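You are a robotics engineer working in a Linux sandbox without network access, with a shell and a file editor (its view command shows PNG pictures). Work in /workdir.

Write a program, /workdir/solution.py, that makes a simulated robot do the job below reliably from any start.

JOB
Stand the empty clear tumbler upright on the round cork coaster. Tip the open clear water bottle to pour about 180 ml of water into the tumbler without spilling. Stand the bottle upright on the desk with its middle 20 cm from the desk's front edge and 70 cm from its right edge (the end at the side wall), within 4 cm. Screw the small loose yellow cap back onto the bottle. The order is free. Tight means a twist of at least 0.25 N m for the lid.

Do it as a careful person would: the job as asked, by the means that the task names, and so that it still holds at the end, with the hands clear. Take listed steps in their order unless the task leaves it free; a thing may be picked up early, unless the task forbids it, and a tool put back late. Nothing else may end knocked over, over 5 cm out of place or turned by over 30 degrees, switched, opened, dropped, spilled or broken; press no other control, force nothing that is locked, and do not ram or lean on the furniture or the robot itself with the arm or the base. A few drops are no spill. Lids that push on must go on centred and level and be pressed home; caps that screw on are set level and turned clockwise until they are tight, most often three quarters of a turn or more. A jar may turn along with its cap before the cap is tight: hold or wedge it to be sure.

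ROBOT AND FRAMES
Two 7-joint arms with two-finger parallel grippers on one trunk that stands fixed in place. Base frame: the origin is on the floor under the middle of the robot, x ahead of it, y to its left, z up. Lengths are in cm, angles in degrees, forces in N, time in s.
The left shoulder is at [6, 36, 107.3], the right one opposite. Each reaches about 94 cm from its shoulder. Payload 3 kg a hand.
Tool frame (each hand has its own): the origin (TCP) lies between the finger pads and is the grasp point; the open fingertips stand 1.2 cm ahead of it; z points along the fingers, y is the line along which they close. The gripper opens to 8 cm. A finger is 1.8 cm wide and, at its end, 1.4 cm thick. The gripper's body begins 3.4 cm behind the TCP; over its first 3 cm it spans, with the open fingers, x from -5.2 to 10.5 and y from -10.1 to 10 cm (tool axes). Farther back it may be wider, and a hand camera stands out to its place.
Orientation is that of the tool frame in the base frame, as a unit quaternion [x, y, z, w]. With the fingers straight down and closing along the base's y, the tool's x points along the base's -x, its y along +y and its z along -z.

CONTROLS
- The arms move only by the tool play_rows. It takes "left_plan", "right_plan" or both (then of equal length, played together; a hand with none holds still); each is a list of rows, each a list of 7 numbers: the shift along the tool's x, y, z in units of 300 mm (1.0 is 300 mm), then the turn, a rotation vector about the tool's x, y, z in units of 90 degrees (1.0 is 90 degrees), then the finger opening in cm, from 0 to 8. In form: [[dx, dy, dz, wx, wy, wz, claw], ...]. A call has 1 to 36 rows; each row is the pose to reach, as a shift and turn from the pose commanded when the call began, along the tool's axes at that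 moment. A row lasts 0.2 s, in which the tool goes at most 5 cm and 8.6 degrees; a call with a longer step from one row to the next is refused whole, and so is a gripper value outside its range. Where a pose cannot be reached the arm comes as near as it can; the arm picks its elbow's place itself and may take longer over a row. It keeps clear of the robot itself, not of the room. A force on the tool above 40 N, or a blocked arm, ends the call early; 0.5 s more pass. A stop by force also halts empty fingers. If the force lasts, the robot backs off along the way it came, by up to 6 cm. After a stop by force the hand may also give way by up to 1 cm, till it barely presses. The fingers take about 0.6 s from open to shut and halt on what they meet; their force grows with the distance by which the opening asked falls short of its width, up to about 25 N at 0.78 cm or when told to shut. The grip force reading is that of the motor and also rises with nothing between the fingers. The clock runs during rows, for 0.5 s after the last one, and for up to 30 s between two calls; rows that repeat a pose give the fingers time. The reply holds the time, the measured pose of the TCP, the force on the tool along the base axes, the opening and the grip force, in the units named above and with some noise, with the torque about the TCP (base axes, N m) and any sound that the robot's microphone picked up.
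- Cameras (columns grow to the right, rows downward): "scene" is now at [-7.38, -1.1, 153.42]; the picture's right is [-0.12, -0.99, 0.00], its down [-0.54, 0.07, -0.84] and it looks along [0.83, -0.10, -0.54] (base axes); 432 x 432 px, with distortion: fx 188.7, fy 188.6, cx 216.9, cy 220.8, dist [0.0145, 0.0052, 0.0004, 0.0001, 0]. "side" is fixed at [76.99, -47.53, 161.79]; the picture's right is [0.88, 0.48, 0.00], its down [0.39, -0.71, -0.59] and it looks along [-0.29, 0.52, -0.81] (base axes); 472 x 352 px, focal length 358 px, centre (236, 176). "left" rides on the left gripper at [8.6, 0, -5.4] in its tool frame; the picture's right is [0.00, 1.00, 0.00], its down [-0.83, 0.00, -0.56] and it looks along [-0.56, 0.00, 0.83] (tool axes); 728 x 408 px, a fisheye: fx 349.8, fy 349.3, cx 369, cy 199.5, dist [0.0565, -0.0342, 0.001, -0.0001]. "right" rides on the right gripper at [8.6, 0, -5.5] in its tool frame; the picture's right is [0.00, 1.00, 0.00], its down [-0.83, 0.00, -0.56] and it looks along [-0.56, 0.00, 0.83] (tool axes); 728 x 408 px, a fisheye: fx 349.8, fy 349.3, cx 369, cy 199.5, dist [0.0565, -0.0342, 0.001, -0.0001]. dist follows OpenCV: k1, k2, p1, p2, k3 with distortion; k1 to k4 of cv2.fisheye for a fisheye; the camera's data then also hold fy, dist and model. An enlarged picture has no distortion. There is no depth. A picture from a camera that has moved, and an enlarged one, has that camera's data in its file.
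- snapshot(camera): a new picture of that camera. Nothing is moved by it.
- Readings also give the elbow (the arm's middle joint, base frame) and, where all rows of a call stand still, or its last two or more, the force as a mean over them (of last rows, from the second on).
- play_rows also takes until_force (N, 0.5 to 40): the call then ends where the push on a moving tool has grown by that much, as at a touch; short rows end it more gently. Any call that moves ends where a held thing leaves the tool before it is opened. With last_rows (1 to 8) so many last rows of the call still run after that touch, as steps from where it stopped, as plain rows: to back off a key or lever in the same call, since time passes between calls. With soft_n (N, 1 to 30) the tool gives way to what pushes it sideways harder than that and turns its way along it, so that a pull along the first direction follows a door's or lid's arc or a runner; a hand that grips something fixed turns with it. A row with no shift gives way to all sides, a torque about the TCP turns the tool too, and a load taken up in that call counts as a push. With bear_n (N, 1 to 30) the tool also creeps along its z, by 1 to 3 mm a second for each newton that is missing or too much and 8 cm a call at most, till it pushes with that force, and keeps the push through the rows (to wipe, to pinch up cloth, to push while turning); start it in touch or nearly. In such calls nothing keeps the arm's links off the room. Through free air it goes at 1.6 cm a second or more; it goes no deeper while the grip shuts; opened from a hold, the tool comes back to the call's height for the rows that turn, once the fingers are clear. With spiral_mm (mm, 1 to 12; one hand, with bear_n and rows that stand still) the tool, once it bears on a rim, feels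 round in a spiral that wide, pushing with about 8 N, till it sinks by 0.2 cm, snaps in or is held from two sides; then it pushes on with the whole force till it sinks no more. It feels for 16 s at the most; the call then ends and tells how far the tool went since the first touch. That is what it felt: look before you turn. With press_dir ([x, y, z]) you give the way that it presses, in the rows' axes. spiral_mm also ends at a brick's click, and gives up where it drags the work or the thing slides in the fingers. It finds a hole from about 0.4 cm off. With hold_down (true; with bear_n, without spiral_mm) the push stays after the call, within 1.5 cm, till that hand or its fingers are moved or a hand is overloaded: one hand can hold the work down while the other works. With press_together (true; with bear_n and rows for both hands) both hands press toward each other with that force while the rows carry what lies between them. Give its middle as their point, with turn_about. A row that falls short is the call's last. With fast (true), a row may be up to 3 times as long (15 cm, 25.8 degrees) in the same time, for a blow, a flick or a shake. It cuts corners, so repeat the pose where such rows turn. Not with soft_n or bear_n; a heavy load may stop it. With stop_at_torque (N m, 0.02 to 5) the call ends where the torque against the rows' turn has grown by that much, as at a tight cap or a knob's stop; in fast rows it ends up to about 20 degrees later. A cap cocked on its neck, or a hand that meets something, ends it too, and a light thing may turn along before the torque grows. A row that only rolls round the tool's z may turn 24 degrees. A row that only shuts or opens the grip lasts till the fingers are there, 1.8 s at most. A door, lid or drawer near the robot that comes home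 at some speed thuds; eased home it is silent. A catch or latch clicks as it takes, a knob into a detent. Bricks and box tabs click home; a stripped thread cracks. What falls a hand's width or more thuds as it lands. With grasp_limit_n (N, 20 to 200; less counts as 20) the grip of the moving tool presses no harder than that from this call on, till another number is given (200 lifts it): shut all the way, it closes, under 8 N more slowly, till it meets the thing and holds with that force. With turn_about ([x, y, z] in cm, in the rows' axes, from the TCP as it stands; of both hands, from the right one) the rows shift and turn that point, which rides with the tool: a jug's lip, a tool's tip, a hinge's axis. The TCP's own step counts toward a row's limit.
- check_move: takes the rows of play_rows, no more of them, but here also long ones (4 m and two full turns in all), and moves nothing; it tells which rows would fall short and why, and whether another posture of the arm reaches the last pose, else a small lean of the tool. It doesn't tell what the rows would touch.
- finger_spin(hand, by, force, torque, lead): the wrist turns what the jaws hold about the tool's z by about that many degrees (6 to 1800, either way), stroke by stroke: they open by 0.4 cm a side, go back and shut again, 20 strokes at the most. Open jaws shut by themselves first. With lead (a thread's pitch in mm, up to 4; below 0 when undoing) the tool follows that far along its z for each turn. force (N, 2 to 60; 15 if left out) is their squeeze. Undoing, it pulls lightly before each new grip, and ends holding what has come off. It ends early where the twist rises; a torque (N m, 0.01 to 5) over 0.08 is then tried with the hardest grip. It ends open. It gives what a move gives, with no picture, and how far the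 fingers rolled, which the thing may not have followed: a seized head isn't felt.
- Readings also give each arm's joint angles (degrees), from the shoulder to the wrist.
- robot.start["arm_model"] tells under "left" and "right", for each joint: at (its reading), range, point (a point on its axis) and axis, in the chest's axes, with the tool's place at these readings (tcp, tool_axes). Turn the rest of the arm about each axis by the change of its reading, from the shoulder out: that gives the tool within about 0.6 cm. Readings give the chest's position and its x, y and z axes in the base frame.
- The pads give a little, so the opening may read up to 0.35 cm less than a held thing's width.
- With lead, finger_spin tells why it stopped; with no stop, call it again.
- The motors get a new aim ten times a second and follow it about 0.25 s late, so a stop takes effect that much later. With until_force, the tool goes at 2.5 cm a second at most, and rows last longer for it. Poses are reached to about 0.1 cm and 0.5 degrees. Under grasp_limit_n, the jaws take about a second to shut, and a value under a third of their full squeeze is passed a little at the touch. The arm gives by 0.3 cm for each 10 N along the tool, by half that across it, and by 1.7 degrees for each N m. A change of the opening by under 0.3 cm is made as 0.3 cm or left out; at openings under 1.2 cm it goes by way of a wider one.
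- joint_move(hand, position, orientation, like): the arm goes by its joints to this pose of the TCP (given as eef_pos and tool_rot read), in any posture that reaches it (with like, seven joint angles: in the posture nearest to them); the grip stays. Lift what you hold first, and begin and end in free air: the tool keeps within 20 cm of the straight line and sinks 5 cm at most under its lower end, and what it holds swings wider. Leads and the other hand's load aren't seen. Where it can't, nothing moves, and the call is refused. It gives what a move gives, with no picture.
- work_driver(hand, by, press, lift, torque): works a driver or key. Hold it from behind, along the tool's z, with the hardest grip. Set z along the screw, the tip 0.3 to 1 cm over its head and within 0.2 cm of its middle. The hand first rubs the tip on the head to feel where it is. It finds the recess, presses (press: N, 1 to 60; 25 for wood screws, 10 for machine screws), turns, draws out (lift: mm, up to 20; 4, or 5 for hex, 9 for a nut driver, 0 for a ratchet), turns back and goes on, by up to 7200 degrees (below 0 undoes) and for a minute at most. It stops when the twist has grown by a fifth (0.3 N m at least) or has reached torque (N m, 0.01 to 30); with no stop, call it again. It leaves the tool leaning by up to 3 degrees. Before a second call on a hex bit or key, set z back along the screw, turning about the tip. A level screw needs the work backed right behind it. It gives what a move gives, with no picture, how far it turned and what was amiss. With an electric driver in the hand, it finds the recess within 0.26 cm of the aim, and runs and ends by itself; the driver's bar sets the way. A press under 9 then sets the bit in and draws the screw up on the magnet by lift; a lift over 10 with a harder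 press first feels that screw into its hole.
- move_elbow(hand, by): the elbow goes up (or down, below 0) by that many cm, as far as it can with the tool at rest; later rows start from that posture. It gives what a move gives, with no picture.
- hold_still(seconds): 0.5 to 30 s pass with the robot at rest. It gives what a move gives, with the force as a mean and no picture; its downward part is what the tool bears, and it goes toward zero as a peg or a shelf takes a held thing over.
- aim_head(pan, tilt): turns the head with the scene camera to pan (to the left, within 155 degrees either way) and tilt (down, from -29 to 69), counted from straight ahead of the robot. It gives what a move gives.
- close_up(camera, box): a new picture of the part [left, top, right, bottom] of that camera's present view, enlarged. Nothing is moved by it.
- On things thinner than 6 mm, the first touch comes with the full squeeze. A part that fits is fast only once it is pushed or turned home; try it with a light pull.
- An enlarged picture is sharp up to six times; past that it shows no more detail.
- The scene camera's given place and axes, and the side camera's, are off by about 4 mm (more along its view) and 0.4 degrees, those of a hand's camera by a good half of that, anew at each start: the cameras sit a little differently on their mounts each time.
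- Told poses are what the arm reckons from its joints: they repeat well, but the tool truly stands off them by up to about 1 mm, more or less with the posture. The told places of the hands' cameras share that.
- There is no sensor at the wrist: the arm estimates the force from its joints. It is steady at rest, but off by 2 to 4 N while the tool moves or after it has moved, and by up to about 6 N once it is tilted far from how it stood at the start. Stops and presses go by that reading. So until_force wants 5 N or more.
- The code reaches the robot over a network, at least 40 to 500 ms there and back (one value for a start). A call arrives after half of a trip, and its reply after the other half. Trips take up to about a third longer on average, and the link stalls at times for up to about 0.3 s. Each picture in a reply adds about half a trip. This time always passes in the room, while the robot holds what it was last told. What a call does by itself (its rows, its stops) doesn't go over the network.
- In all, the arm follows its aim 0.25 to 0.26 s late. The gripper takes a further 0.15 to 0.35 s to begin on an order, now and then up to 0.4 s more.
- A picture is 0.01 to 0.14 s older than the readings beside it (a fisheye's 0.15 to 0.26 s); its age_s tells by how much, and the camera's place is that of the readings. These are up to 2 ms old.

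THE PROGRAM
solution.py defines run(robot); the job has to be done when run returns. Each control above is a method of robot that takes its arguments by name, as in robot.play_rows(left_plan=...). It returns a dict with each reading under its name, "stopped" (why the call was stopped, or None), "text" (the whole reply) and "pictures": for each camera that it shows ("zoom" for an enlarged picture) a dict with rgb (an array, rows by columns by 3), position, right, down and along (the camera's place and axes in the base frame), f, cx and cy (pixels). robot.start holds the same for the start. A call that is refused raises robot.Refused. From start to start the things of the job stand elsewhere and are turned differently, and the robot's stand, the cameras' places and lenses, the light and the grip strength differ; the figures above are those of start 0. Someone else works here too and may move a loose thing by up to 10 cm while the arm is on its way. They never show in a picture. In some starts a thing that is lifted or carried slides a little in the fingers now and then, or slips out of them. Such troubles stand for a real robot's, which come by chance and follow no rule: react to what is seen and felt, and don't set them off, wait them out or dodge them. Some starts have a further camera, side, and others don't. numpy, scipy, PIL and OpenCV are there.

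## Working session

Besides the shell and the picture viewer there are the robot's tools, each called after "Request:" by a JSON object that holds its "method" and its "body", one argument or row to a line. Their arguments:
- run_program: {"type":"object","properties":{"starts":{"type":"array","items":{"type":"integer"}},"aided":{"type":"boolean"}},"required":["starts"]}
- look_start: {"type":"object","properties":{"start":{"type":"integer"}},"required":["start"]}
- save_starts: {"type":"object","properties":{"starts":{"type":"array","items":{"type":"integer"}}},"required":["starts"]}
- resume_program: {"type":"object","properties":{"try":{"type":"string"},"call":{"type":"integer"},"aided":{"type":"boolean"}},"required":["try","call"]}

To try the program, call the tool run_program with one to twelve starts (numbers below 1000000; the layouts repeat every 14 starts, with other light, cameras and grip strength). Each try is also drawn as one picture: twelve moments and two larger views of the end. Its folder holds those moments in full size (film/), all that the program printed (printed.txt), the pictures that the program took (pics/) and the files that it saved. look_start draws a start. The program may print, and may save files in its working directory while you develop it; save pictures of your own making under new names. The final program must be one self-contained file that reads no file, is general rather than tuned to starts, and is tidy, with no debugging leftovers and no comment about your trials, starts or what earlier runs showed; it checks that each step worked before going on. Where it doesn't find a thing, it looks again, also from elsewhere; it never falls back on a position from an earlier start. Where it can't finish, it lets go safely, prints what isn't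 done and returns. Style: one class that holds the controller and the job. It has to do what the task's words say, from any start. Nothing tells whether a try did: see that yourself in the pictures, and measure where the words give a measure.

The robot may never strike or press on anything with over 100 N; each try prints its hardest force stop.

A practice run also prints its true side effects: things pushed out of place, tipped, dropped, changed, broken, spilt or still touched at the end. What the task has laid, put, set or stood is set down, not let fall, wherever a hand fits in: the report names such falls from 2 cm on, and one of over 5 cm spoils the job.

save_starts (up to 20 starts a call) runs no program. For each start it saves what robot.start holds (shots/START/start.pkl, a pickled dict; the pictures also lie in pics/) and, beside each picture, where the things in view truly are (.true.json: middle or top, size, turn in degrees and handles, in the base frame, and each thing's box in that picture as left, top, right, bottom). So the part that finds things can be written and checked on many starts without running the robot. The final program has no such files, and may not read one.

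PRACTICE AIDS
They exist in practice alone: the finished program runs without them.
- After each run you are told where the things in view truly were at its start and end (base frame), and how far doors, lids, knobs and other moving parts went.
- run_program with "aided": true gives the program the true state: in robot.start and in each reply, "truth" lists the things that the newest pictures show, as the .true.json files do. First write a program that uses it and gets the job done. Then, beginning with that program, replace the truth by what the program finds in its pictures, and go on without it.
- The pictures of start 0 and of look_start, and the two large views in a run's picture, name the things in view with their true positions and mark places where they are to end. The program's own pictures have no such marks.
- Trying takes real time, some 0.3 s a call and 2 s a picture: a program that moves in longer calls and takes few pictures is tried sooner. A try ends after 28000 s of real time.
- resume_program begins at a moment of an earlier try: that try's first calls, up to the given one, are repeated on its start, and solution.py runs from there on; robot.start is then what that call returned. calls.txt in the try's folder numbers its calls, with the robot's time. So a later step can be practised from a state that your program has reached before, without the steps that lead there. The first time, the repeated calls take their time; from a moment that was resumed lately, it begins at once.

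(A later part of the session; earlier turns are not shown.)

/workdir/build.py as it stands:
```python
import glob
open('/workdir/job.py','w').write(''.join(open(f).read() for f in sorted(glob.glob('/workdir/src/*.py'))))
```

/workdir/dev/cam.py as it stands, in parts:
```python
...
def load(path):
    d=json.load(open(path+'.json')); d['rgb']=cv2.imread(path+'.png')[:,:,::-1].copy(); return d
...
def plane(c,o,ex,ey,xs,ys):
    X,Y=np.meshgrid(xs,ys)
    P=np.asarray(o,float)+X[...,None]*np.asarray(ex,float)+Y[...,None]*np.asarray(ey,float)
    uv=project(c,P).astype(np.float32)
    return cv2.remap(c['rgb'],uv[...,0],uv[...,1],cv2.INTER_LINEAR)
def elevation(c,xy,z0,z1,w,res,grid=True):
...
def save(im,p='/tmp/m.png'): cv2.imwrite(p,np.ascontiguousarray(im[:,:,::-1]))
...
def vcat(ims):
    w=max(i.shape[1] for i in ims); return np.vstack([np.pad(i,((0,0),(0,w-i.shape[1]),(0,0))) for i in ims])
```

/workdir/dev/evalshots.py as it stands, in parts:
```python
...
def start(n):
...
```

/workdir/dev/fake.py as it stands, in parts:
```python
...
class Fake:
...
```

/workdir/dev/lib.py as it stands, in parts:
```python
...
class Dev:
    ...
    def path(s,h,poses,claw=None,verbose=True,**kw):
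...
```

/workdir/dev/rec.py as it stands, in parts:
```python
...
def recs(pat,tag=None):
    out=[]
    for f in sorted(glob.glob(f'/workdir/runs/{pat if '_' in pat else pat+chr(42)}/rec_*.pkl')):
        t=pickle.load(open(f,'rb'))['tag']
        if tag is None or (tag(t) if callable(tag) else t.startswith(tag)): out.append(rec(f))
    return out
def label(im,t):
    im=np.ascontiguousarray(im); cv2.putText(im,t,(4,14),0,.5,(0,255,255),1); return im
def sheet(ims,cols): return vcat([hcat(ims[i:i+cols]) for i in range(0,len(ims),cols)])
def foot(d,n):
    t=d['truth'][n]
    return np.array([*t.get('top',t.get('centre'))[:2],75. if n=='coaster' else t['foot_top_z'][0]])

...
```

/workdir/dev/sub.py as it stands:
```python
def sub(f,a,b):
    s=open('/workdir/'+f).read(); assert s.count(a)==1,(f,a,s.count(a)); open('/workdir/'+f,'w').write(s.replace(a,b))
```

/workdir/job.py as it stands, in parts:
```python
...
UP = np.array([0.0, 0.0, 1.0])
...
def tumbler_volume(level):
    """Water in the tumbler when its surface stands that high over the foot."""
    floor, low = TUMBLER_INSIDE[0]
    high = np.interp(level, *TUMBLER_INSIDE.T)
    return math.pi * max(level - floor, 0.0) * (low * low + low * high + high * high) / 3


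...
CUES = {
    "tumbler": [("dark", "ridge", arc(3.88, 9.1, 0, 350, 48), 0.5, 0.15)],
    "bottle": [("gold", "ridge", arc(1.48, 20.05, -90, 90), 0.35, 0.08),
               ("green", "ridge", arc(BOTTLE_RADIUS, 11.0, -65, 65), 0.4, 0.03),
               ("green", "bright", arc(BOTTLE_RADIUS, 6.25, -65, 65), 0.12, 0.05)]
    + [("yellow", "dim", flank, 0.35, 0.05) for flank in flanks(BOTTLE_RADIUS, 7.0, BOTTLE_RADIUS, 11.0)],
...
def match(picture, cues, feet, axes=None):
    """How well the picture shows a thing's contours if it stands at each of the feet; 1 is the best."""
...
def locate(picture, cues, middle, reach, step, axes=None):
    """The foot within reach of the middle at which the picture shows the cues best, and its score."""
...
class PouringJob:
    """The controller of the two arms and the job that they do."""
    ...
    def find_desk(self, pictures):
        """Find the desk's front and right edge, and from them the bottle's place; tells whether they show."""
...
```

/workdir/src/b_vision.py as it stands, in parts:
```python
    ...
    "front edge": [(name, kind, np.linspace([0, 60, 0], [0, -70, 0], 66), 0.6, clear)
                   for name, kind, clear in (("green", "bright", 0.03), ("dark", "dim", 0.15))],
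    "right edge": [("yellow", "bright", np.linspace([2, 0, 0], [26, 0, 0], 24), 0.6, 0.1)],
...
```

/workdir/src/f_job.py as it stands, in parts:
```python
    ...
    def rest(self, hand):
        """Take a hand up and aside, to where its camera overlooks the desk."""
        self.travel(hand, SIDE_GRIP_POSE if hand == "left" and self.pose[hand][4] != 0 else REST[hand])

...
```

```bash
cd /workdir && cat > /tmp/a.py <<'E'
import sys; sys.path[:0]=['/workdir/dev']
from rec import *
import job, fake, glob
from job import *
from cam import plane
ims=[]
for r in ('021_start7','021_start4','021_start10'):
    c=recs(r,'calibrate')[:2]; top=c[1]['truth']['desk']['top']
    for d in c:
        im=plane(d['pic'],[top[0]-42.5,0,75],[0,-1,0],[-1,0,0],np.arange(-70,80,.11),np.arange(-5,9,.11)).copy()
        im[45,::12]=(0,255,0); ims.append(label(im,r+d['camera']))
save(vcat(ims),'/tmp/o.png')
E
python /tmp/a.py
```

```text
(no output)
```

View /tmp/o.png

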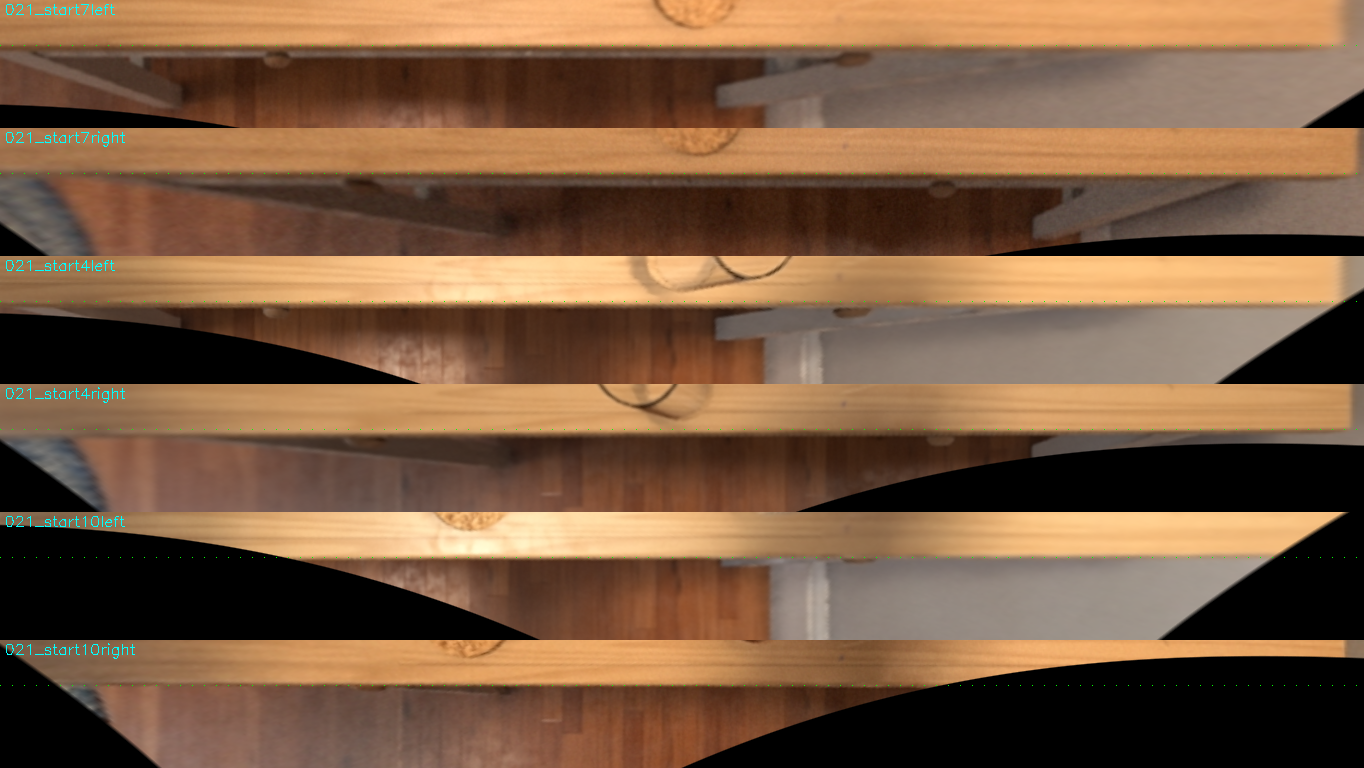

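```bash
cd /workdir && cat > dev/evaldesk.py <<'E'
import sys,os; os.environ['OMP_NUM_THREADS']='1'; sys.path[:0]=['/workdir/dev']
from evalshots import *
import glob
def sets():
    out=[]
    for n in range(40):
        P,lay,_=start(n); out.append((n,P,np.array(lay['desk'])))
    for r in sorted(glob.glob('/workdir/runs/0[2-9]*')):
        c=recs(r.split('/')[-1],'calibrate')
        for i in range(0,len(c)-1,2):
            if c[i+1]['truth']['desk']: out.append((r[-10:]+f'_{c[i]["n"]}',[c[i]['pic'],c[i+1]['pic']],np.array(c[i+1]['truth']['desk']['top'][:2])))
    return out
L=lambda x: np.linspace([x,60,0],[x,-70,0],66)
V={'now':job.CUES['front edge'],
 'wood':[("green","bright",L(0),.6,.03),("dark","dim",L(0),.6,.15),("wood","area",L(.8),.6,.5)],
 'bare':[("green","bright",L(0),.6,.03),("dark","dim",L(0),.6,.15),("bare","area",L(.8),.6,.5)],
 'bare2':[("bare","bright",L(0),.6,.7),("dark","dim",L(0),.6,.4)],
 'bare3':[("green","bright",L(0),.6,.05),("dark","dim",L(0),.6,.4),("bare","area",L(.6),.6,.5)],
}
def one(a):
    n,P,top=a; out=[]
    for k,c in V.items():
        job.CUES['front edge']=c; j=PouringJob(fake.Fake()); sc=[]
        old=job.locate
        def loc(*a):
            r=old(*a); sc.append(r[1]); return r
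        job.locate=loc; ok=j.find_desk(P); job.locate=old
        out.append([*(j.goal[:2]-top+[22.5,12] if ok else [9,9]),max(sc[:-1]),sc[-1]])
    return out
if __name__=='__main__':
    S=sets()
    with Pool(2) as Q: R=np.array(Q.map(one,S))
    for i,k in enumerate(V): print(k,'mean',R[:,i,:2].mean(0),'sd',R[:,i,:2].std(0),'max',np.abs(R[:,i,:2]).max(0),'min scores',R[:,i,2:].min(0),'| rest',np.abs(R[40:,i,:2]).max(0))
E
time python dev/evaldesk.py
```

```text
now mean [-0.21  0.13] sd [0.64 0.37] max [2.75 1.08] min scores [0.41 0.59] | rest [1.65 1.08]
wood mean [0.03 0.12] sd [0.34 0.38] max [0.87 1.08] min scores [0.45 0.59] | rest [0.87 1.08]
bare mean [0.05 0.12] sd [0.31 0.38] max [0.67 1.08] min scores [0.45 0.59] | rest [0.52 1.08]
bare2 mean [-0.19  0.12] sd [0.2  0.38] max [0.6  1.16] min scores [0.39 0.57] | rest [0.25 1.16]
bare3 mean [0.01 0.13] sd [0.3  0.38] max [0.65 1.08] min scores [0.36 0.59] | rest [0.52 1.08]
real	1m12.142s
user	1m46.752s
sys	0m1.981s
```

```bash
cd /workdir && python - <<'E'
import sys; sys.path[:0]=['/workdir/dev']
from sub import sub
sub('src/b_vision.py','''                   for name, kind, clear in (("green", "bright", 0.03), ("dark", "dim", 0.15))],''','''                   for name, kind, clear in (("bare", "bright", 0.7), ("dark", "dim", 0.4))],''')
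E
python build.py; cat runs/021_start3/printed.txt | cut -c1-200; grep -l "left the tool" runs/*/printed.txt
```

```text
[6] t=8 w=21 survey {'coaster': [64.6, -12.0], 'tumbler': [74.8, -25.4], 'bottle': [91.0, 12.3], 'cap': [68.9, 0.8]} err {'coaster': (-0.3, -0.1, 0.0), 'tumbler': (-0.1, -0.3, 0.0), 'bottle': (-0.1, -
[9] t=17 w=33 look right ('cap',) True {'cap': (-0.0, -0.1, 0.0)}
[11] t=19 w=37 look right ('cap',) True {'cap': (-0.0, 0.0, 0.0)}
[14] t=25 w=45 took right cap [69.    1.02 76.35 10.    0.    0.  ] 3.04
  [16] t=29 play_rows stopped: stopped in row 12 (right hand): the held thing left the tool; the commanded pose is now the measured one
Setback: stopped in row 12 (right hand): the held thing left the tool; the commanded pose is now the measured one
[24] t=41 w=74 survey {'coaster': [64.7, -12.0], 'tumbler': [74.8, -25.3], 'bottle': [91.0, 12.3], 'cap': [62.3, -14.5]} err {'coaster': (-0.2, -0.1, 0.0), 'tumbler': (-0.1, -0.2, 0.0), 'bottle': (-0.
[27] t=48 w=85 look right ('cap',) True {'cap': (0.3, 0.1, -0.6)}
[29] t=49 w=89 look right ('cap',) True {'cap': (0.3, 0.1, -0.6)}
[33] t=56 w=101 took right cap [ 62.6  -13.72  76.98  20.    12.     0.  ] 3.08
[38] t=67 w=123 down right [ 71.74 -41.99  74.42] 3.08
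[42] t=71 w=131 look left () True {}
[45] t=76 w=139 look right ('tumbler',) True {'tumbler': (-0.1, -0.0, 0.0)}
[47] t=78 w=144 look right ('tumbler',) True {'tumbler': (0.0, -0.0, 0.0)}
[50] t=84 w=153 took right tumbler [ 73.65 -21.64  82.1   20.     0.     0.  ] 0.46
[52] t=86 w=158 look left () True {}
[55] t=90 w=168 look right ('coaster',) True {'coaster': (-0.2, -0.2, 0.0)}
[56] t=92 w=173 down right [ 64.72 -11.94  75.8 ] 0.34
[60] t=96 w=181 look right ('tumbler', 'coaster') True {'coaster': (-0.2, -0.1, 0.0), 'tumbler': (-0.1, 0.0, 0.0)}
[62] t=99 w=186 look right () True {}
[67] t=109 w=201 look left ('bottle',) True {'bottle': (0.4, 0.1, 0.0)}
[69] t=111 w=207 look left ('bottle',) True {'bottle': (0.4, -0.0, 0.0)}
[72] t=117 w=215 took left bottle [ 91.13  12.65  83.   -30.    90.   180.  ] 6.0
[73] t=117 w=217 look right () True {}
[73] t=117 w=217 pour plan ((-50, 1), array([ 55.04, -19.98,  91.16,  40.  ,  40.  ,   0.  ]))
[80] t=130 w=255 aim [-0.02  0.   -0.3 ] [0.   0.   0.13]
[135] t=168 w=680 levels 66.7:0 71.3:0 74.3:0 76.4:0 78.0:0 79.3:0 80.4:0 81.5:0 82.5:0 83.4:0 84.4:0 85.3:0 86.3:28 87.2:45 88.2:61 89.1:77 90.1:97 91.0:114 91.6:131 91.9:144 92.1:153 92.2:158 92.4:1
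[140] t=183 w=712 down left [67.76  2.08 74.96] 6.0
[145] t=192 w=732 look right ('cap',) True {'cap': (-0.1, -0.0, 0.0)}
[147] t=194 w=738 look right ('cap',) True {'cap': (0.0, 0.0, 0.0)}
[150] t=199 w=748 took right cap [ 71.54 -42.07  76.35  10.     0.     0.  ] 3.04
  [153] t=205 play_rows stopped: stopped in row 9 (right hand): the held thing left the tool; the commanded pose is now the measured one
  [153] ['heard: thud']
Setback: stopped in row 9 (right hand): the held thing left the tool; the commanded pose is now the measured one
[166] t=224 w=804 survey {'coaster': [64.6, -12.3], 'tumbler': [64.6, -12.0], 'bottle': [67.6, 1.7], 'cap': [70.6, -28.3]} err {'coaster': (-0.3, -0.4, 0.0), 'tumbler': (-0.1, -0.0, 0.0), 'bottle': (-
[169] t=230 w=815 look left ('bottle',) True {'bottle': (-0.1, 0.2, 0.0)}
[171] t=232 w=820 look left ('bottle',) True {'bottle': (-0.2, 0.2, 0.0)}
[174] t=237 w=828 took left bottle [ 67.29   2.52  83.   -50.    90.   180.  ] 5.97
[177] t=242 w=836 down left [67.78  1.98 74.98] 5.97
[182] t=251 w=854 look right ('cap',) True {'cap': (-0.0, -0.1, 0.0)}
[184] t=252 w=858 look right ('cap',) True {'cap': (-0.1, -0.0, 0.0)}
[187] t=258 w=868 took right cap [ 70.44 -28.52  76.35   0.     0.     0.  ] 3.04
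[192] t=265 w=890 cap True [-0.09  0.27 22.92] true (array([ 0.  ,  0.2 , 23.14]), 0, 0) load [ 0.03 -0.03  1.54]
[194] t=266 w=895 cap True [ 0.01 -0.02 22.07] true (array([ 0.1 ,  0.  , 22.24]), 0, 0) load [0.04 0.02 1.54]
[196] t=268 w=900 cap True [-0.   -0.04 21.8 ] true (array([ 0.1 , -0.1 , 21.84]), 0, 0) load [0.05 0.03 1.53]
[199] t=272 w=914 cap True [-0.02 -0.   20.64] true (array([ 0.  ,  0.  , 20.64]), 0, 0) load [0.02 0.04 1.56]
  [203] t=306 finger_spin stopped: the twist at the wrist rose to the torque asked for
[203] t=306 w=998 spin (720, 0.4) True .0, 0.0], [0.0, 0.0, 1.0]] | head pan, tilt: [-11.3, 43.2] | fingers rolled: 141.0 | strokes: 3 | stopped: the twist at the wrist rose to the torque asked for
[204] t=306 w=1000 cap True [ 0.05 -0.02 20.32] true (array([ 0.  ,  0.  , 20.34]), 0, 0) load [-0.01  0.03  1.26]
[210] t=315 w=1023 look right ('bottle',) True {'bottle': (-0.1, -0.1, 0.0)}
[212] t=317 w=1029 look right ('bottle',) True {'bottle': (-0.1, -0.0, 0.0)}
[215] t=323 w=1044 took right bottle [ 67.84   1.78  96.73 -50.     0.     0.  ] 3.04
[221] t=333 w=1079 look left () True {}
[223] t=338 w=1095 down right [ 77.74 -14.4   74.99] 3.04
[227] t=343 w=1105 look right ('bottle',) True {'bottle': (-0.1, -0.1, 0.0)}
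[232] t=350 w=1120 survey {'coaster': [64.8, -12.4], 'tumbler': [64.6, -12.0], 'bottle': [77.9, -14.5]} err {'coaster': (-0.1, -0.5, 0.0), 'tumbler': (-0.1, 0.0, 0.0), 'bottle': (0.1, -0.1, 0.0)} goal
Done, with 178 ml
runs/014_start0/printed.txt
runs/015_start9/printed.txt
runs/021_start3/printed.txt
```

```bash
cd /workdir && for r in 014_start0 015_start9; do echo == $r; grep -n -B4 -A3 "left the tool" runs/$r/printed.txt | cut -c1-220; done; for r in runs/021_start{4,7}; do grep -E "took|down|aim|cap (True|False)" $r/printed.txt | cut -c1-150; done
```

```text
== 014_start0
1-[12] t=18 took right cap [67.2   8.   76.51 80.   12.    0.  ] 3.07
2:  [14] t=23 play_rows stopped: stopped in row 11 (right hand): the held thing left the tool; the commanded pose is now the measured one
3:Setback: stopped in row 11 (right hand): the held thing left the tool; the commanded pose is now the measured one
4-[23] t=38 moved cap [67.2  8.  75. ] -> [75.5 -5.3 75. ] 0
5-[32] t=50 took right cap [75.5  -5.3  76.35 80.    0.    0.  ] 3.11
6:  [34] t=54 play_rows stopped: stopped in row 6 (right hand): the held thing left the tool; the commanded pose is now the measured one
7:Setback: stopped in row 6 (right hand): the held thing left the tool; the commanded pose is now the measured one
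8-[43] t=68 moved cap [75.5 -5.3 75. ] -> [ 78.7 -12.7  75. ] 0
9-[52] t=80 took right cap [ 78.7  -12.7   76.35  80.     0.     0.  ] 3.07
10-[57] t=94 down right [ 72.03 -36.    74.97] 3.07
== 015_start9
1-[12] t=18 w=24 took right cap [69.    9.6  76.35  0.    0.    0.  ] 3.06
2:  [14] t=24 play_rows stopped: stopped in row 17 (right hand): the held thing left the tool; the commanded pose is now the measured one
3:Setback: stopped in row 17 (right hand): the held thing left the tool; the commanded pose is now the measured one
4-[23] t=39 w=58 moved cap [69.   9.6 75. ] -> [ 77.  -11.7  75. ] 0
5-[32] t=52 w=78 took right cap [ 77.   -11.7   76.35   0.     0.     0.  ] 3.02
6-[38] t=66 w=107 down right [ 78.04 -41.99  75.34] 3.02
[14] t=25 w=47 took right cap [68.87  5.41 76.35 20.    0.    0.  ] 3.06
[19] t=37 w=71 down right [ 71.66 -35.98  75.03] 3.06
[31] t=57 w=106 took right tumbler [61.6  -1.34 82.1  20.    0.    0.  ] 0.39
[37] t=65 w=130 down right [79.21  0.59 75.73] 0.37
[53] t=92 w=177 took left bottle [ 78.53  15.62  83.   -45.    90.   180.  ] 5.81
[60] t=105 w=219 aim [-0.04  0.   -0.3 ] [0.   0.   0.11]
[121] t=167 w=826 down left [67.66  9.96 74.98] 5.81
[131] t=184 w=865 took right cap [ 71.83 -35.94  76.35  10.     0.     0.  ] 3.04
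[137] t=195 w=901 cap True [-0.11 -0.04 23.27] true (array([-0.1 ,  0.  , 23.34]), 0, 0) load [ 0.15 -0.    1.21]
[139] t=197 w=908 cap True [ 0.06  0.   22.16] true (array([ 0.  ,  0.1 , 22.14]), 0, 0) load [ 0.2  -0.    1.19]
[141] t=199 w=915 cap True [ 0.   -0.02 21.64] true (array([ 0.  ,  0.1 , 21.64]), 0, 0) load [0.15 0.02 1.21]
[144] t=202 w=929 cap True [-0.02 -0.03 20.67] true (array([ 0.  ,  0.  , 20.64]), 0, 0) load [0.1  0.   1.22]
[149] t=238 w=1022 cap True [ 0.04  0.03 20.38] true (array([ 0.  ,  0.  , 20.34]), 0, 0) load [-0.08  0.05  0.85]
[160] t=256 w=1072 took right bottle [ 67.7    9.99  96.89 -30.    12.     0.  ] 3.06
[174] t=279 w=1156 down right [77.78 -8.67 75.01] 3.06
[14] t=29 w=45 took right cap [74.06  5.51 76.51 30.   12.    0.  ] 3.05
[18] t=41 w=66 down right [ 69.37 -30.    74.98] 3.05
[30] t=62 w=98 took right tumbler [ 77.12 -39.09  82.1  -20.     0.     0.  ] 0.5
[37] t=76 w=133 down right [69.77 -6.55 75.76] 0.47
[53] t=108 w=185 took left bottle [ 82.12  14.29  83.   -45.    90.   180.  ] 5.85
[60] t=121 w=223 aim [ 0.19  0.   -0.38] [0.  0.  0.2]
[119] t=202 w=926 down left [71.38  5.92 75.21] 5.83
[129] t=222 w=976 took right cap [ 69.41 -30.03  76.35  10.     0.     0.  ] 3.05
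[134] t=231 w=1011 cap True [-0.21 -0.01 23.01] true (array([-0.2 ,  0.  , 23.14]), 0, 0) load [0.08 0.02 1.35]
[136] t=235 w=1020 cap True [-0.02 -0.06 22.2 ] true (array([ 0.  ,  0.  , 22.24]), 0, 0) load [0.15 0.04 1.36]
[138] t=237 w=1028 cap True [-0.01  0.04 21.72] true (array([ 0.  ,  0.1 , 21.74]), 0, 0) load [0.13 0.05 1.32]
[141] t=242 w=1045 cap True [-0.02 -0.02 20.64] true (array([ 0.  ,  0.  , 20.64]), 0, 0) load [0.15 0.06 1.31]
[146] t=278 w=1155 cap True [ 0.18  0.02 20.31] true (array([ 0.  ,  0.  , 20.34]), 0, 0) load [-0.09  0.02  1.1 ]
[157] t=301 w=1215 took right bottle [ 71.78   5.88  96.89 -30.    12.     0.  ] 3.05
[169] t=325 w=1293 down right [81.41 -8.84 75.  ] 3.05
```

```bash
cd /workdir && grep -h levels runs/021_*/printed.txt | cut -c1-420; cat > dev/evallevel.py <<'E'
import sys,os; os.environ['OMP_NUM_THREADS']='1'; sys.path[:0]=['/workdir/dev']
from rec import *
import job
from job import *
def frames(run):
    R=recs(run,'read_level'); aim=recs(run,'aim_lip')[1]; t=aim['place']['tumbler']
    f,sc=locate(aim['pic'],CUES['near rim'],t,(0,0,.4),.05); return R,f,aim
def strip(d,f,z0=4,z1=8):
    return elevation(d['pic'],f[:2],f[2]+z0,f[2]+z1,4.3,.03,False).copy()
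if __name__=='__main__':
    run=sys.argv[1]; R,f,aim=frames(run); R=R[-int(sys.argv[2]):]; ims=[]
    L=np.arange(4.5,7.5,.03); V=np.array([tumbler_volume(l) for l in L])
    for d in R:
        s=match(d['pic'],CUES['water'],f+L[:,None]*UP); i=s.argmax()
        im=strip(d,f,3.3,8.3); ims.append(label(im,f"{d['n']} {V[i]:.0f} s{s[i]:.2f}"))
        per=[match(d['pic'],[c],f+L[:,None]*UP) for c in CUES['water']]; print(d['n'],f'{V[i]:.0f} {s[i]:.2f}',' '.join(f'{V[p.argmax()]:.0f}/{p.max():.2f}' for p in per))
    save(sheet(ims,4),'/tmp/o.png')
E
python dev/evallevel.py 021_start10 16
```

```text
[109] t=171 w=774 levels 66.7:0 71.3:0 74.3:0 76.4:0 78.0:0 79.3:0 80.4:0 81.5:0 82.5:31 83.4:41 84.4:61 85.3:76 86.3:97 87.1:112 87.7:130 87.9:141 88.1:150 88.2:157 88.3:160 88.5:164 88.6:167 88.7:161 88.9:164 89.0:173 77.0:173
[120] t=184 w=851 levels 88.7:176 88.9:176 89.0:176 89.1:180 77.1:180
[135] t=168 w=680 levels 66.7:0 71.3:0 74.3:0 76.4:0 78.0:0 79.3:0 80.4:0 81.5:0 82.5:0 83.4:0 84.4:0 85.3:0 86.3:28 87.2:45 88.2:61 89.1:77 90.1:97 91.0:114 91.6:131 91.9:144 92.1:153 92.2:158 92.4:164 92.5:160 92.7:163 92.9:178 80.9:178
[117] t=151 w=792 levels 66.7:0 71.3:0 74.3:0 76.4:0 78.0:0 79.3:0 80.4:22 81.5:33 82.5:50 83.4:61 84.4:80 85.3:100 86.1:118 86.5:132 86.8:145 86.9:153 87.0:164 87.2:167 87.3:168 87.4:171 87.5:172 87.7:173 87.8:173 87.9:173 88.1:175 88.2:174 88.3:177 76.3:177
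[115] t=187 w=895 levels 66.7:0 71.3:0 74.3:0 76.4:0 78.0:0 79.3:0 80.4:0 81.5:0 82.5:23 83.4:41 84.4:56 85.3:75 86.3:95 87.1:112 87.7:128 88.0:141 88.1:150 88.2:158 88.4:156 88.5:164 88.6:167 88.8:172 88.9:173 89.0:173 89.2:171 89.3:182 77.3:179
88 129 0.48 130/0.52 134/0.53 128/0.64 131/0.50
90 142 0.29 138/0.15 142/0.33 138/0.51 145/0.37
92 151 0.31 150/0.44 150/0.45 146/0.52 156/0.31
94 158 0.35 159/0.47 154/0.46 154/0.45 159/0.27
96 161 0.30 162/0.39 154/0.51 155/0.44 166/0.31
98 164 0.17 164/0.11 160/0.26 148/0.44 168/0.36
100 172 0.15 172/0.23 162/0.46 154/0.41 174/0.36
102 161 0.17 170/0.24 162/0.49 152/0.38 177/0.34
104 163 0.14 174/0.27 164/0.43 153/0.42 177/0.31
106 172 0.25 175/0.36 172/0.67 172/0.41 184/0.35
109 214 0.12 175/0.19 209/0.24 142/0.34 178/0.30
111 170 0.14 175/0.20 166/0.40 152/0.41 178/0.34
113 176 0.26 181/0.41 177/0.67 177/0.43 170/0.23
115 177 0.27 179/0.42 177/0.65 178/0.42 168/0.26
117 181 0.25 184/0.41 181/0.67 181/0.42 196/0.29
120 216 0.14 181/0.16 212/0.25 147/0.39 131/0.18
```

View /tmp/o.png

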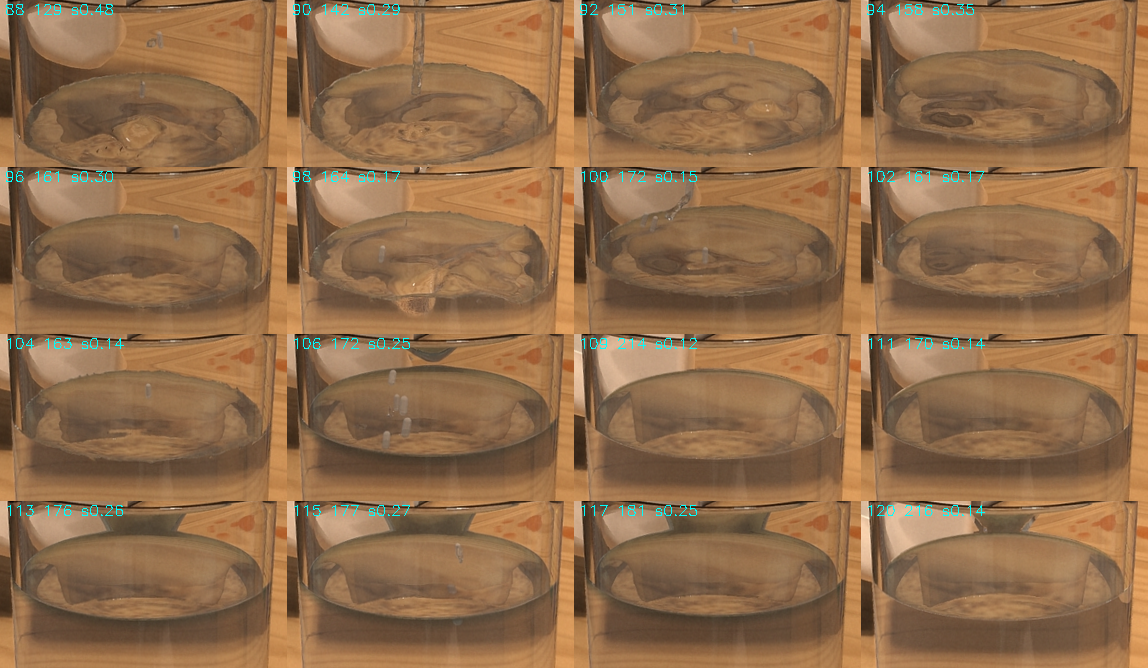

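```bash
cd /workdir && cat > /tmp/a.py <<'E'
import sys; sys.path[:0]=['/workdir/dev']
from evallevel import *
ims=[]
for run in ('021_start3','021_start4','021_start7'):
    R,f,aim=frames(run); L=np.arange(4.5,7.5,.03); V=np.array([tumbler_volume(l) for l in L])
    for d in [R[-8],R[-5]]+R[-3:]:
        s=match(d['pic'],CUES['water'],f+L[:,None]*UP); i=s.argmax()
        ims.append(label(strip(d,f,3.3,9.3),f"{run[4:]} {d['n']} {V[i]:.0f} s{s[i]:.2f}"))
        per=[match(d['pic'],[c],f+L[:,None]*UP) for c in CUES['water']]; print(d['n'],f'{V[i]:.0f} {s[i]:.2f}',' '.join(f'{V[p.argmax()]:.0f}/{p.max():.2f}' for p in per))
save(sheet(ims,5),'/tmp/o.png')
E
python /tmp/a.py; python - <<'E'
import glob,pickle,collections
for r in sorted(glob.glob('/workdir/runs/01[3-9]*')):
    c=collections.Counter(pickle.load(open(f,'rb'))['tag'].split(' ')[0] for f in glob.glob(r+'/rec_*.pkl')); print(r[-12:],dict(c))
E
```

```text
120 144 0.53 144/0.51 144/0.51 144/0.61 147/0.62
126 163 0.31 163/0.31 158/0.48 155/0.50 169/0.63
130 207 0.11 175/0.21 209/0.23 153/0.45 179/0.49
132 177 0.19 176/0.25 166/0.22 153/0.45 182/0.58
135 174 0.16 174/0.29 158/0.14 148/0.42 178/0.45
102 171 0.32 172/0.44 168/0.50 168/0.47 178/0.34
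108 175 0.24 179/0.05 174/0.41 164/0.38 175/0.35
112 174 0.17 189/0.14 211/0.23 166/0.40 172/0.27
114 218 0.17 191/0.21 175/0.22 167/0.39 183/0.35
117 218 0.12 172/0.09 171/0.17 162/0.35 218/0.26
100 163 0.23 163/0.17 156/0.49 158/0.54 168/0.50
106 172 0.26 172/0.40 162/0.52 170/0.55 176/0.55
110 171 0.21 171/0.31 163/0.40 170/0.47 178/0.56
112 182 0.20 181/0.37 169/0.16 179/0.52 188/0.47
115 179 0.21 179/0.21 162/0.18 154/0.40 183/0.50
s/013_start0 {'survey': 2, 'look': 1}
s/014_start0 {'pour': 15, 'look': 23, 'survey': 8, 'neckzoom': 6, 'neck': 6, 'pourview': 1, 'lip': 1}
s/015_start1 {'look': 31, 'pour': 13, 'survey': 18, 'neckzoom': 6, 'pourview': 1, 'neck': 6, 'lip': 1}
/015_start13 {'neck': 6, 'look': 17, 'pour': 13, 'survey': 4, 'neckzoom': 6, 'pourview': 1, 'lip': 1}
s/015_start2 {'look': 21, 'neckzoom': 6, 'survey': 6, 'pour': 13, 'neck': 6, 'pourview': 1, 'lip': 1}
s/015_start9 {'neck': 6, 'neckzoom': 6, 'look': 25, 'pour': 13, 'survey': 8, 'pourview': 1, 'lip': 1}
s/016_start2 {}
s/017_start1 {}
s/018_start1 {}
s/019_start1 {}
```

View /tmp/o.png

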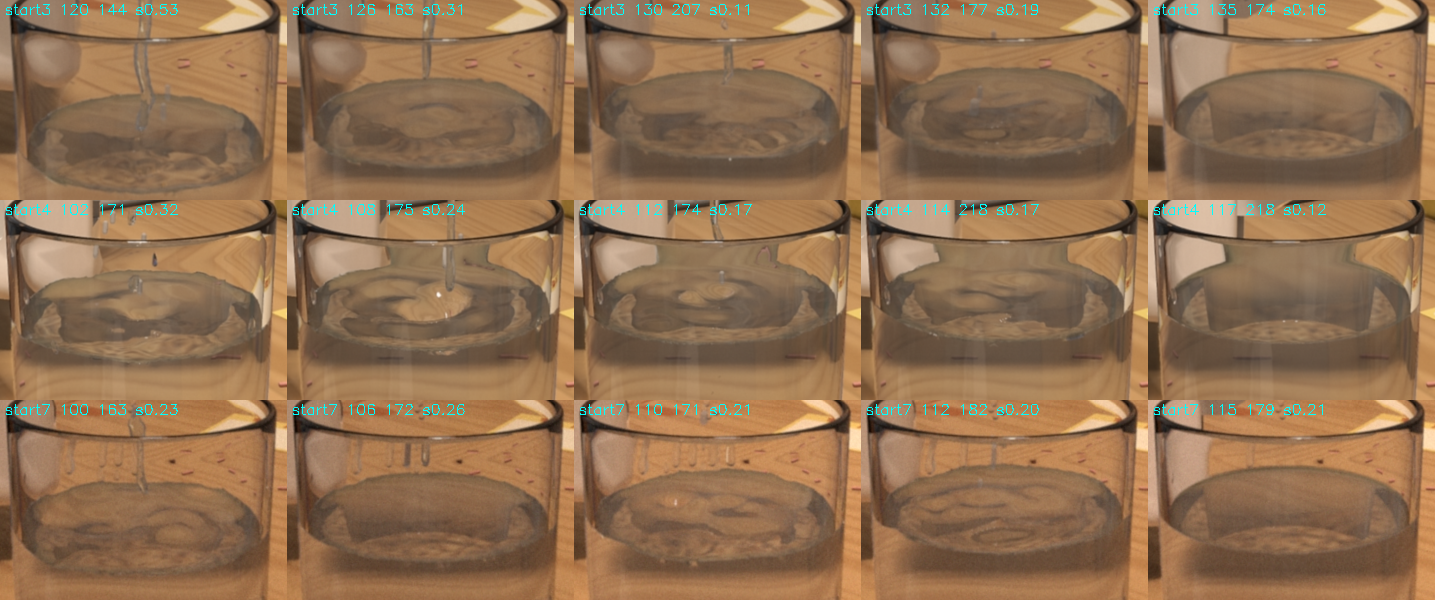

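```bash
cd /workdir && cat > /tmp/a.py <<'E'
import sys; sys.path[:0]=['/workdir/dev']
from evallevel import *
L=np.arange(1.75,8.6,.03); V=np.array([tumbler_volume(l) for l in L])
C={}
for ch,cl in (('yellow',.04),('green',.012),('dark',.06)):
    for kind in ('bright','dim','ridge','groove'):
        for nm,(a,b) in (('near',(-60,60)),('far',(110,250))):
            C[ch,kind,nm]=(ch,kind,arc(3.48,0,a,b,24),.12 if kind in('bright','dim') else .2,cl)
out=[]
for run in ('021_start3','021_start4','021_start7','021_start10'):
    R,f,aim=frames(run)
    for d in R:
        S=np.array([match(d['pic'],[c],f+L[:,None]*UP) for c in C.values()]); s=match(d['pic'],CUES['water'],f+L[:,None]*UP)
        out.append((run,d['n'],d['poured'],abs(d['pose']['left'][5]-180),S,s))
pickle.dump((list(C),L,V,out),open('/tmp/lev.pkl','wb'))
E
python /tmp/a.py; cat > /tmp/b.py <<'E'
import pickle,numpy as np,cv2
K,L,V,out=pickle.load(open('/tmp/lev.pkl','rb'))
# label = the reading that the run made after this frame
rows={}
for i,(run,n,p,t,S,s) in enumerate(out):
    lab=out[i+1][2] if i+1<len(out) and out[i+1][0]==run else p
    if lab<20: continue
    j=np.abs(V-lab).argmin(); idx=np.clip(np.arange(j-50,j+51),0,len(L)-1)
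    rows.setdefault(0 if lab<90 else 1 if lab<150 else 2,[]).append(S[:,idx])
for g in sorted(rows):
    M=np.mean(rows[g],0); print('group',g,len(rows[g]))
    for k in np.argsort(-M[:,40:61].max(1))[:8]:
        i=40+M[k,40:61].argmax(); rest=np.r_[M[k,:i-10],M[k,i+11:]]
        print('  ',K[k],f'peak {M[k,i]:.2f} at {(i-50)*.03:+.2f} rival {rest.max():.2f}')
E
python /tmp/b.py
```

```text
group 0 17
   ('green', 'bright', 'near') peak 0.63 at -0.06 rival 0.21
   ('green', 'bright', 'far') peak 0.59 at -0.06 rival 0.06
   ('dark', 'bright', 'near') peak 0.57 at -0.09 rival 0.24
   ('dark', 'bright', 'far') peak 0.55 at -0.12 rival 0.37
   ('yellow', 'dim', 'near') peak 0.54 at -0.09 rival 0.16
   ('yellow', 'dim', 'far') peak 0.48 at -0.06 rival 0.28
   ('dark', 'dim', 'near') peak 0.44 at +0.24 rival 0.17
   ('green', 'dim', 'near') peak 0.39 at +0.21 rival 0.05
group 1 18
   ('green', 'bright', 'near') peak 0.67 at -0.12 rival 0.17
   ('green', 'bright', 'far') peak 0.65 at +0.09 rival 0.03
   ('dark', 'bright', 'near') peak 0.63 at -0.12 rival 0.21
   ('yellow', 'dim', 'near') peak 0.56 at -0.09 rival 0.13
   ('dark', 'dim', 'near') peak 0.50 at +0.18 rival 0.21
   ('green', 'dim', 'near') peak 0.49 at +0.18 rival 0.05
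   ('green', 'ridge', 'near') peak 0.47 at +0.03 rival -0.09
   ('yellow', 'dim', 'far') peak 0.40 at +0.12 rival 0.16
group 2 43
   ('dark', 'dim', 'near') peak 0.55 at +0.15 rival 0.41
   ('green', 'bright', 'near') peak 0.52 at -0.09 rival 0.22
   ('dark', 'bright', 'near') peak 0.44 at -0.30 rival 0.44
   ('dark', 'bright', 'far') peak 0.42 at +0.27 rival 0.28
   ('green', 'bright', 'far') peak 0.38 at +0.24 rival 0.09
   ('yellow', 'dim', 'near') peak 0.37 at -0.15 rival 0.29
   ('yellow', 'dim', 'far') peak 0.29 at +0.21 rival 0.11
   ('green', 'dim', 'far') peak 0.28 at -0.09 rival 0.12
```

```bash
cd /workdir && cat > /tmp/a.py <<'E'
import sys; sys.path[:0]=['/workdir/dev']
from evallevel import *
ims=[]
for run in ('021_start3','021_start10'):
    R=[d for d in recs(run,'look bottle') if d['camera']=='left']
    for d in R[1::2]:
        f=foot(d,'bottle'); print(d['pic']['position']-f)
        im=elevation(d['pic'],f[:2],75,92,5,.025); ims.append(label(im,f"{run[4:]} {d['n']}"))
save(sheet(ims,4),'/tmp/o.png')
E
python /tmp/a.py
```

```text
[-10.47   6.23  16.57]
[-8.55  9.85 16.32]
[ 1.75 12.56 16.95]
[-6.82 10.84 16.9 ]
```

View /tmp/o.png

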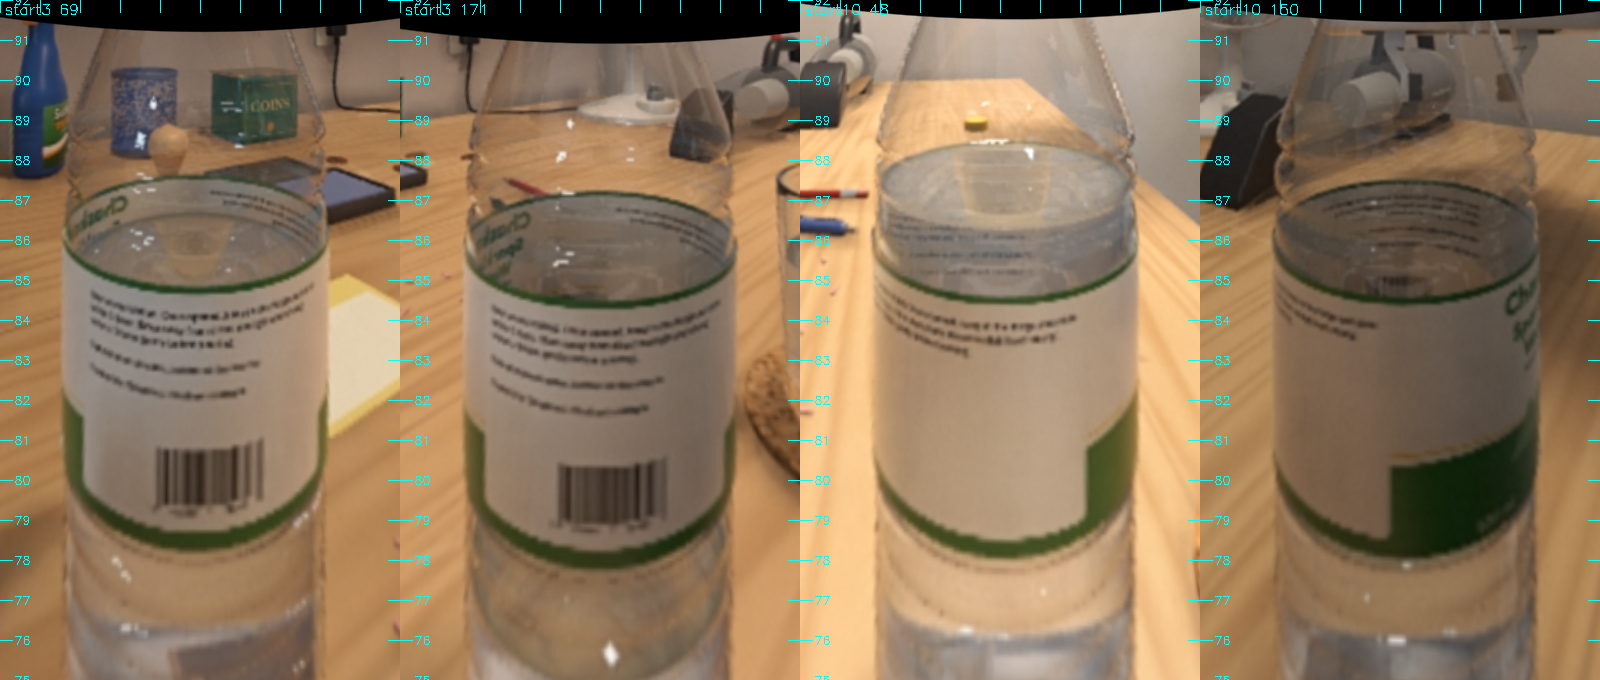

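```bash
cd /workdir && cat > /tmp/b.py <<'E'
import pickle,numpy as np,cv2,sys
K,L,V,out=pickle.load(open('/tmp/lev.pkl','rb'))
def score(S,cs): return sum(w*np.interp(L+o,L,S[K.index(k)]) for k,o,w in cs)/sum(c[2] for c in cs)
sets={'A':[(('green','bright','near'),-.1,1),(('dark','dim','near'),.16,1),(('green','bright','far'),.18,1),(('yellow','dim','far'),.18,1)],
'B':[(('green','bright','near'),-.1,1),(('green','bright','far'),.18,1),(('green','dim','near'),.16,1)],
'C':[(('green','bright','near'),-.1,1),(('dark','dim','near'),.16,1),(('green','bright','far'),.18,2)],
'D':[(('green','bright','near'),-.1,1),(('dark','dim','near'),.16,1),(('green','bright','far'),.18,1),(('green','dim','near'),.16,1),(('yellow','dim','far'),.18,1)],
}
for nm,cs in sets.items():
    print(nm); last=None; line=''
    for run,n,p,t,S,s in out:
        if run!=last and line: print('  ',line); line=''
        last=run; sc=score(S,cs); i=sc.argmax(); riv=sc[np.abs(L-L[i])>.45].max()
        if t>79 or p>0: line+=f'{V[i]:.0f}({sc[i]*100:.0f}/{riv*100:.0f}) '
    print('  ',line)
E
python /tmp/b.py
```

```text
A
   122(21/20) 122(23/20) 122(22/21) 221(22/22) 121(23/21) 219(21/21) 221(25/20) 22(30/25) 32(36/29) 53(35/22) 73(41/22) 95(48/23) 113(55/21) 131(65/26) 144(67/24) 153(65/20) 159(64/20) 165(68/21) 172(61/23) 175(55/24) 176(60/25) 174(50/28) 
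   215(25/14) 216(23/14) 33(28/24) 35(39/31) 59(39/22) 78(46/22) 99(48/25) 116(33/30) 132(55/17) 144(56/21) 153(54/22) 162(44/22) 165(42/22) 169(55/18) 171(56/27) 174(57/35) 180(46/22) 182(39/32) 175(30/22) 188(33/28) 188(30/29) 193(33/29) 190(32/30) 
   115(17/16) 224(19/17) 224(17/14) 22(35/16) 34(41/19) 55(48/16) 67(37/16) 92(42/20) 112(53/23) 127(59/27) 141(59/22) 149(64/20) 157(62/20) 157(62/19) 161(53/17) 167(63/19) 171(65/20) 172(66/20) 172(66/18) 174(60/20) 181(51/27) 180(55/25) 
   216(20/15) 220(22/14) 227(21/15) 216(22/19) 41(36/23) 54(37/24) 72(38/25) 93(42/23) 111(45/22) 130(58/19) 140(47/20) 152(56/18) 158(48/16) 162(55/16) 164(48/19) 172(55/20) 172(53/25) 174(50/28) 178(56/29) 175(44/28) 176(49/30) 181(42/29) 181(40/28) 185(39/28) 182(35/25) 
B
   22(14/14) 122(16/15) 122(15/14) 37(15/14) 122(17/15) 22(15/13) 121(14/13) 33(24/16) 48(40/21) 62(45/15) 80(47/15) 95(56/16) 113(59/20) 131(67/24) 144(66/24) 153(68/21) 160(67/18) 165(65/20) 173(64/22) 176(58/26) 178(62/27) 175(52/18) 
   215(16/12) 88(17/15) 34(35/14) 51(41/26) 61(35/14) 80(51/21) 99(51/14) 117(38/16) 131(59/15) 144(56/18) 153(56/18) 165(42/19) 164(53/17) 169(61/16) 172(59/25) 175(61/32) 181(52/18) 183(46/27) 187(40/18) 188(43/25) 190(36/22) 194(43/19) 193(33/20) 
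   38(15/13) 38(19/13) 70(15/13) 22(30/15) 35(31/18) 56(47/15) 77(39/15) 95(39/18) 112(59/21) 127(66/23) 141(68/22) 150(62/22) 158(64/17) 158(67/16) 161(58/21) 169(64/20) 173(68/26) 173(69/22) 173(69/21) 174(65/23) 182(61/22) 181(54/26) 
   51(20/17) 38(14/14) 55(16/16) 32(24/18) 43(40/15) 60(35/14) 78(41/15) 97(51/16) 111(47/15) 128(67/18) 140(48/16) 151(61/19) 160(55/19) 164(60/16) 166(37/24) 174(59/24) 173(59/26) 175(55/19) 178(64/20) 176(44/17) 178(53/20) 180(54/19) 181(52/23) 185(52/19) 183(44/16) 
C
   121(25/18) 122(27/17) 122(26/18) 122(25/18) 121(29/18) 122(25/20) 121(23/23) 22(29/23) 32(38/31) 53(38/20) 73(45/20) 95(52/22) 113(59/18) 130(69/24) 144(70/27) 153(68/20) 159(70/20) 165(72/21) 172(65/25) 175(61/28) 176(66/28) 174(54/27) 
   215(25/15) 216(23/18) 33(28/23) 36(41/36) 59(41/22) 79(51/21) 99(50/20) 115(37/27) 131(65/17) 144(59/22) 153(61/22) 162(47/23) 165(46/22) 169(63/21) 171(60/27) 174(61/35) 180(49/23) 182(41/32) 186(29/24) 188(34/28) 86(29/29) 193(33/28) 192(31/29) 
   115(20/18) 116(23/20) 221(18/15) 22(34/17) 34(44/19) 55(50/17) 69(41/17) 87(50/20) 112(62/21) 127(64/26) 141(65/23) 149(67/18) 157(66/23) 157(66/18) 161(57/19) 167(68/20) 171(72/24) 172(72/21) 172(72/21) 174(65/24) 181(58/23) 180(59/29) 
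   216(21/17) 224(22/16) 228(22/19) 216(22/20) 41(36/25) 54(40/25) 72(43/28) 93(48/25) 111(50/25) 128(64/20) 140(55/22) 152(64/21) 158(50/18) 162(61/19) 164(54/20) 172(61/23) 172(58/30) 175(55/30) 179(63/31) 176(46/30) 176(56/31) 181(46/30) 182(43/32) 185(42/30) 182(41/27) 
D
   220(19/15) 221(19/17) 221(20/16) 221(21/16) 219(20/17) 219(20/15) 221(22/17) 221(21/20) 48(33/25) 62(32/20) 80(37/21) 95(50/22) 113(55/22) 131(63/25) 144(64/23) 153(63/19) 159(61/18) 165(65/21) 172(60/22) 175(53/25) 176(58/25) 174(49/27) 
   215(21/12) 216(19/18) 34(30/19) 51(33/26) 61(32/18) 80(44/19) 99(46/18) 120(34/24) 132(52/15) 144(51/18) 154(50/22) 164(41/25) 165(43/21) 169(54/16) 171(56/29) 174(57/37) 180(48/19) 183(42/32) 186(32/18) 187(38/26) 190(33/25) 194(37/25) 192(31/26) 
   222(15/12) 224(16/13) 224(15/12) 22(30/15) 35(29/19) 55(43/13) 77(34/14) 93(37/17) 112(52/22) 127(58/25) 141(59/21) 150(60/23) 158(58/19) 157(60/17) 161(52/19) 168(59/18) 172(62/23) 172(64/21) 172(62/20) 174(58/22) 182(50/21) 180(51/25) 
   216(15/13) 220(15/12) 227(16/12) 32(19/17) 42(35/16) 57(25/16) 78(34/16) 97(41/16) 112(40/16) 130(59/17) 140(42/19) 152(54/18) 158(47/17) 162(55/17) 166(42/20) 173(55/20) 173(54/26) 175(51/26) 178(60/26) 176(43/23) 176(48/26) 181(49/26) 181(47/27) 185(46/25) 182(37/22) 
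```

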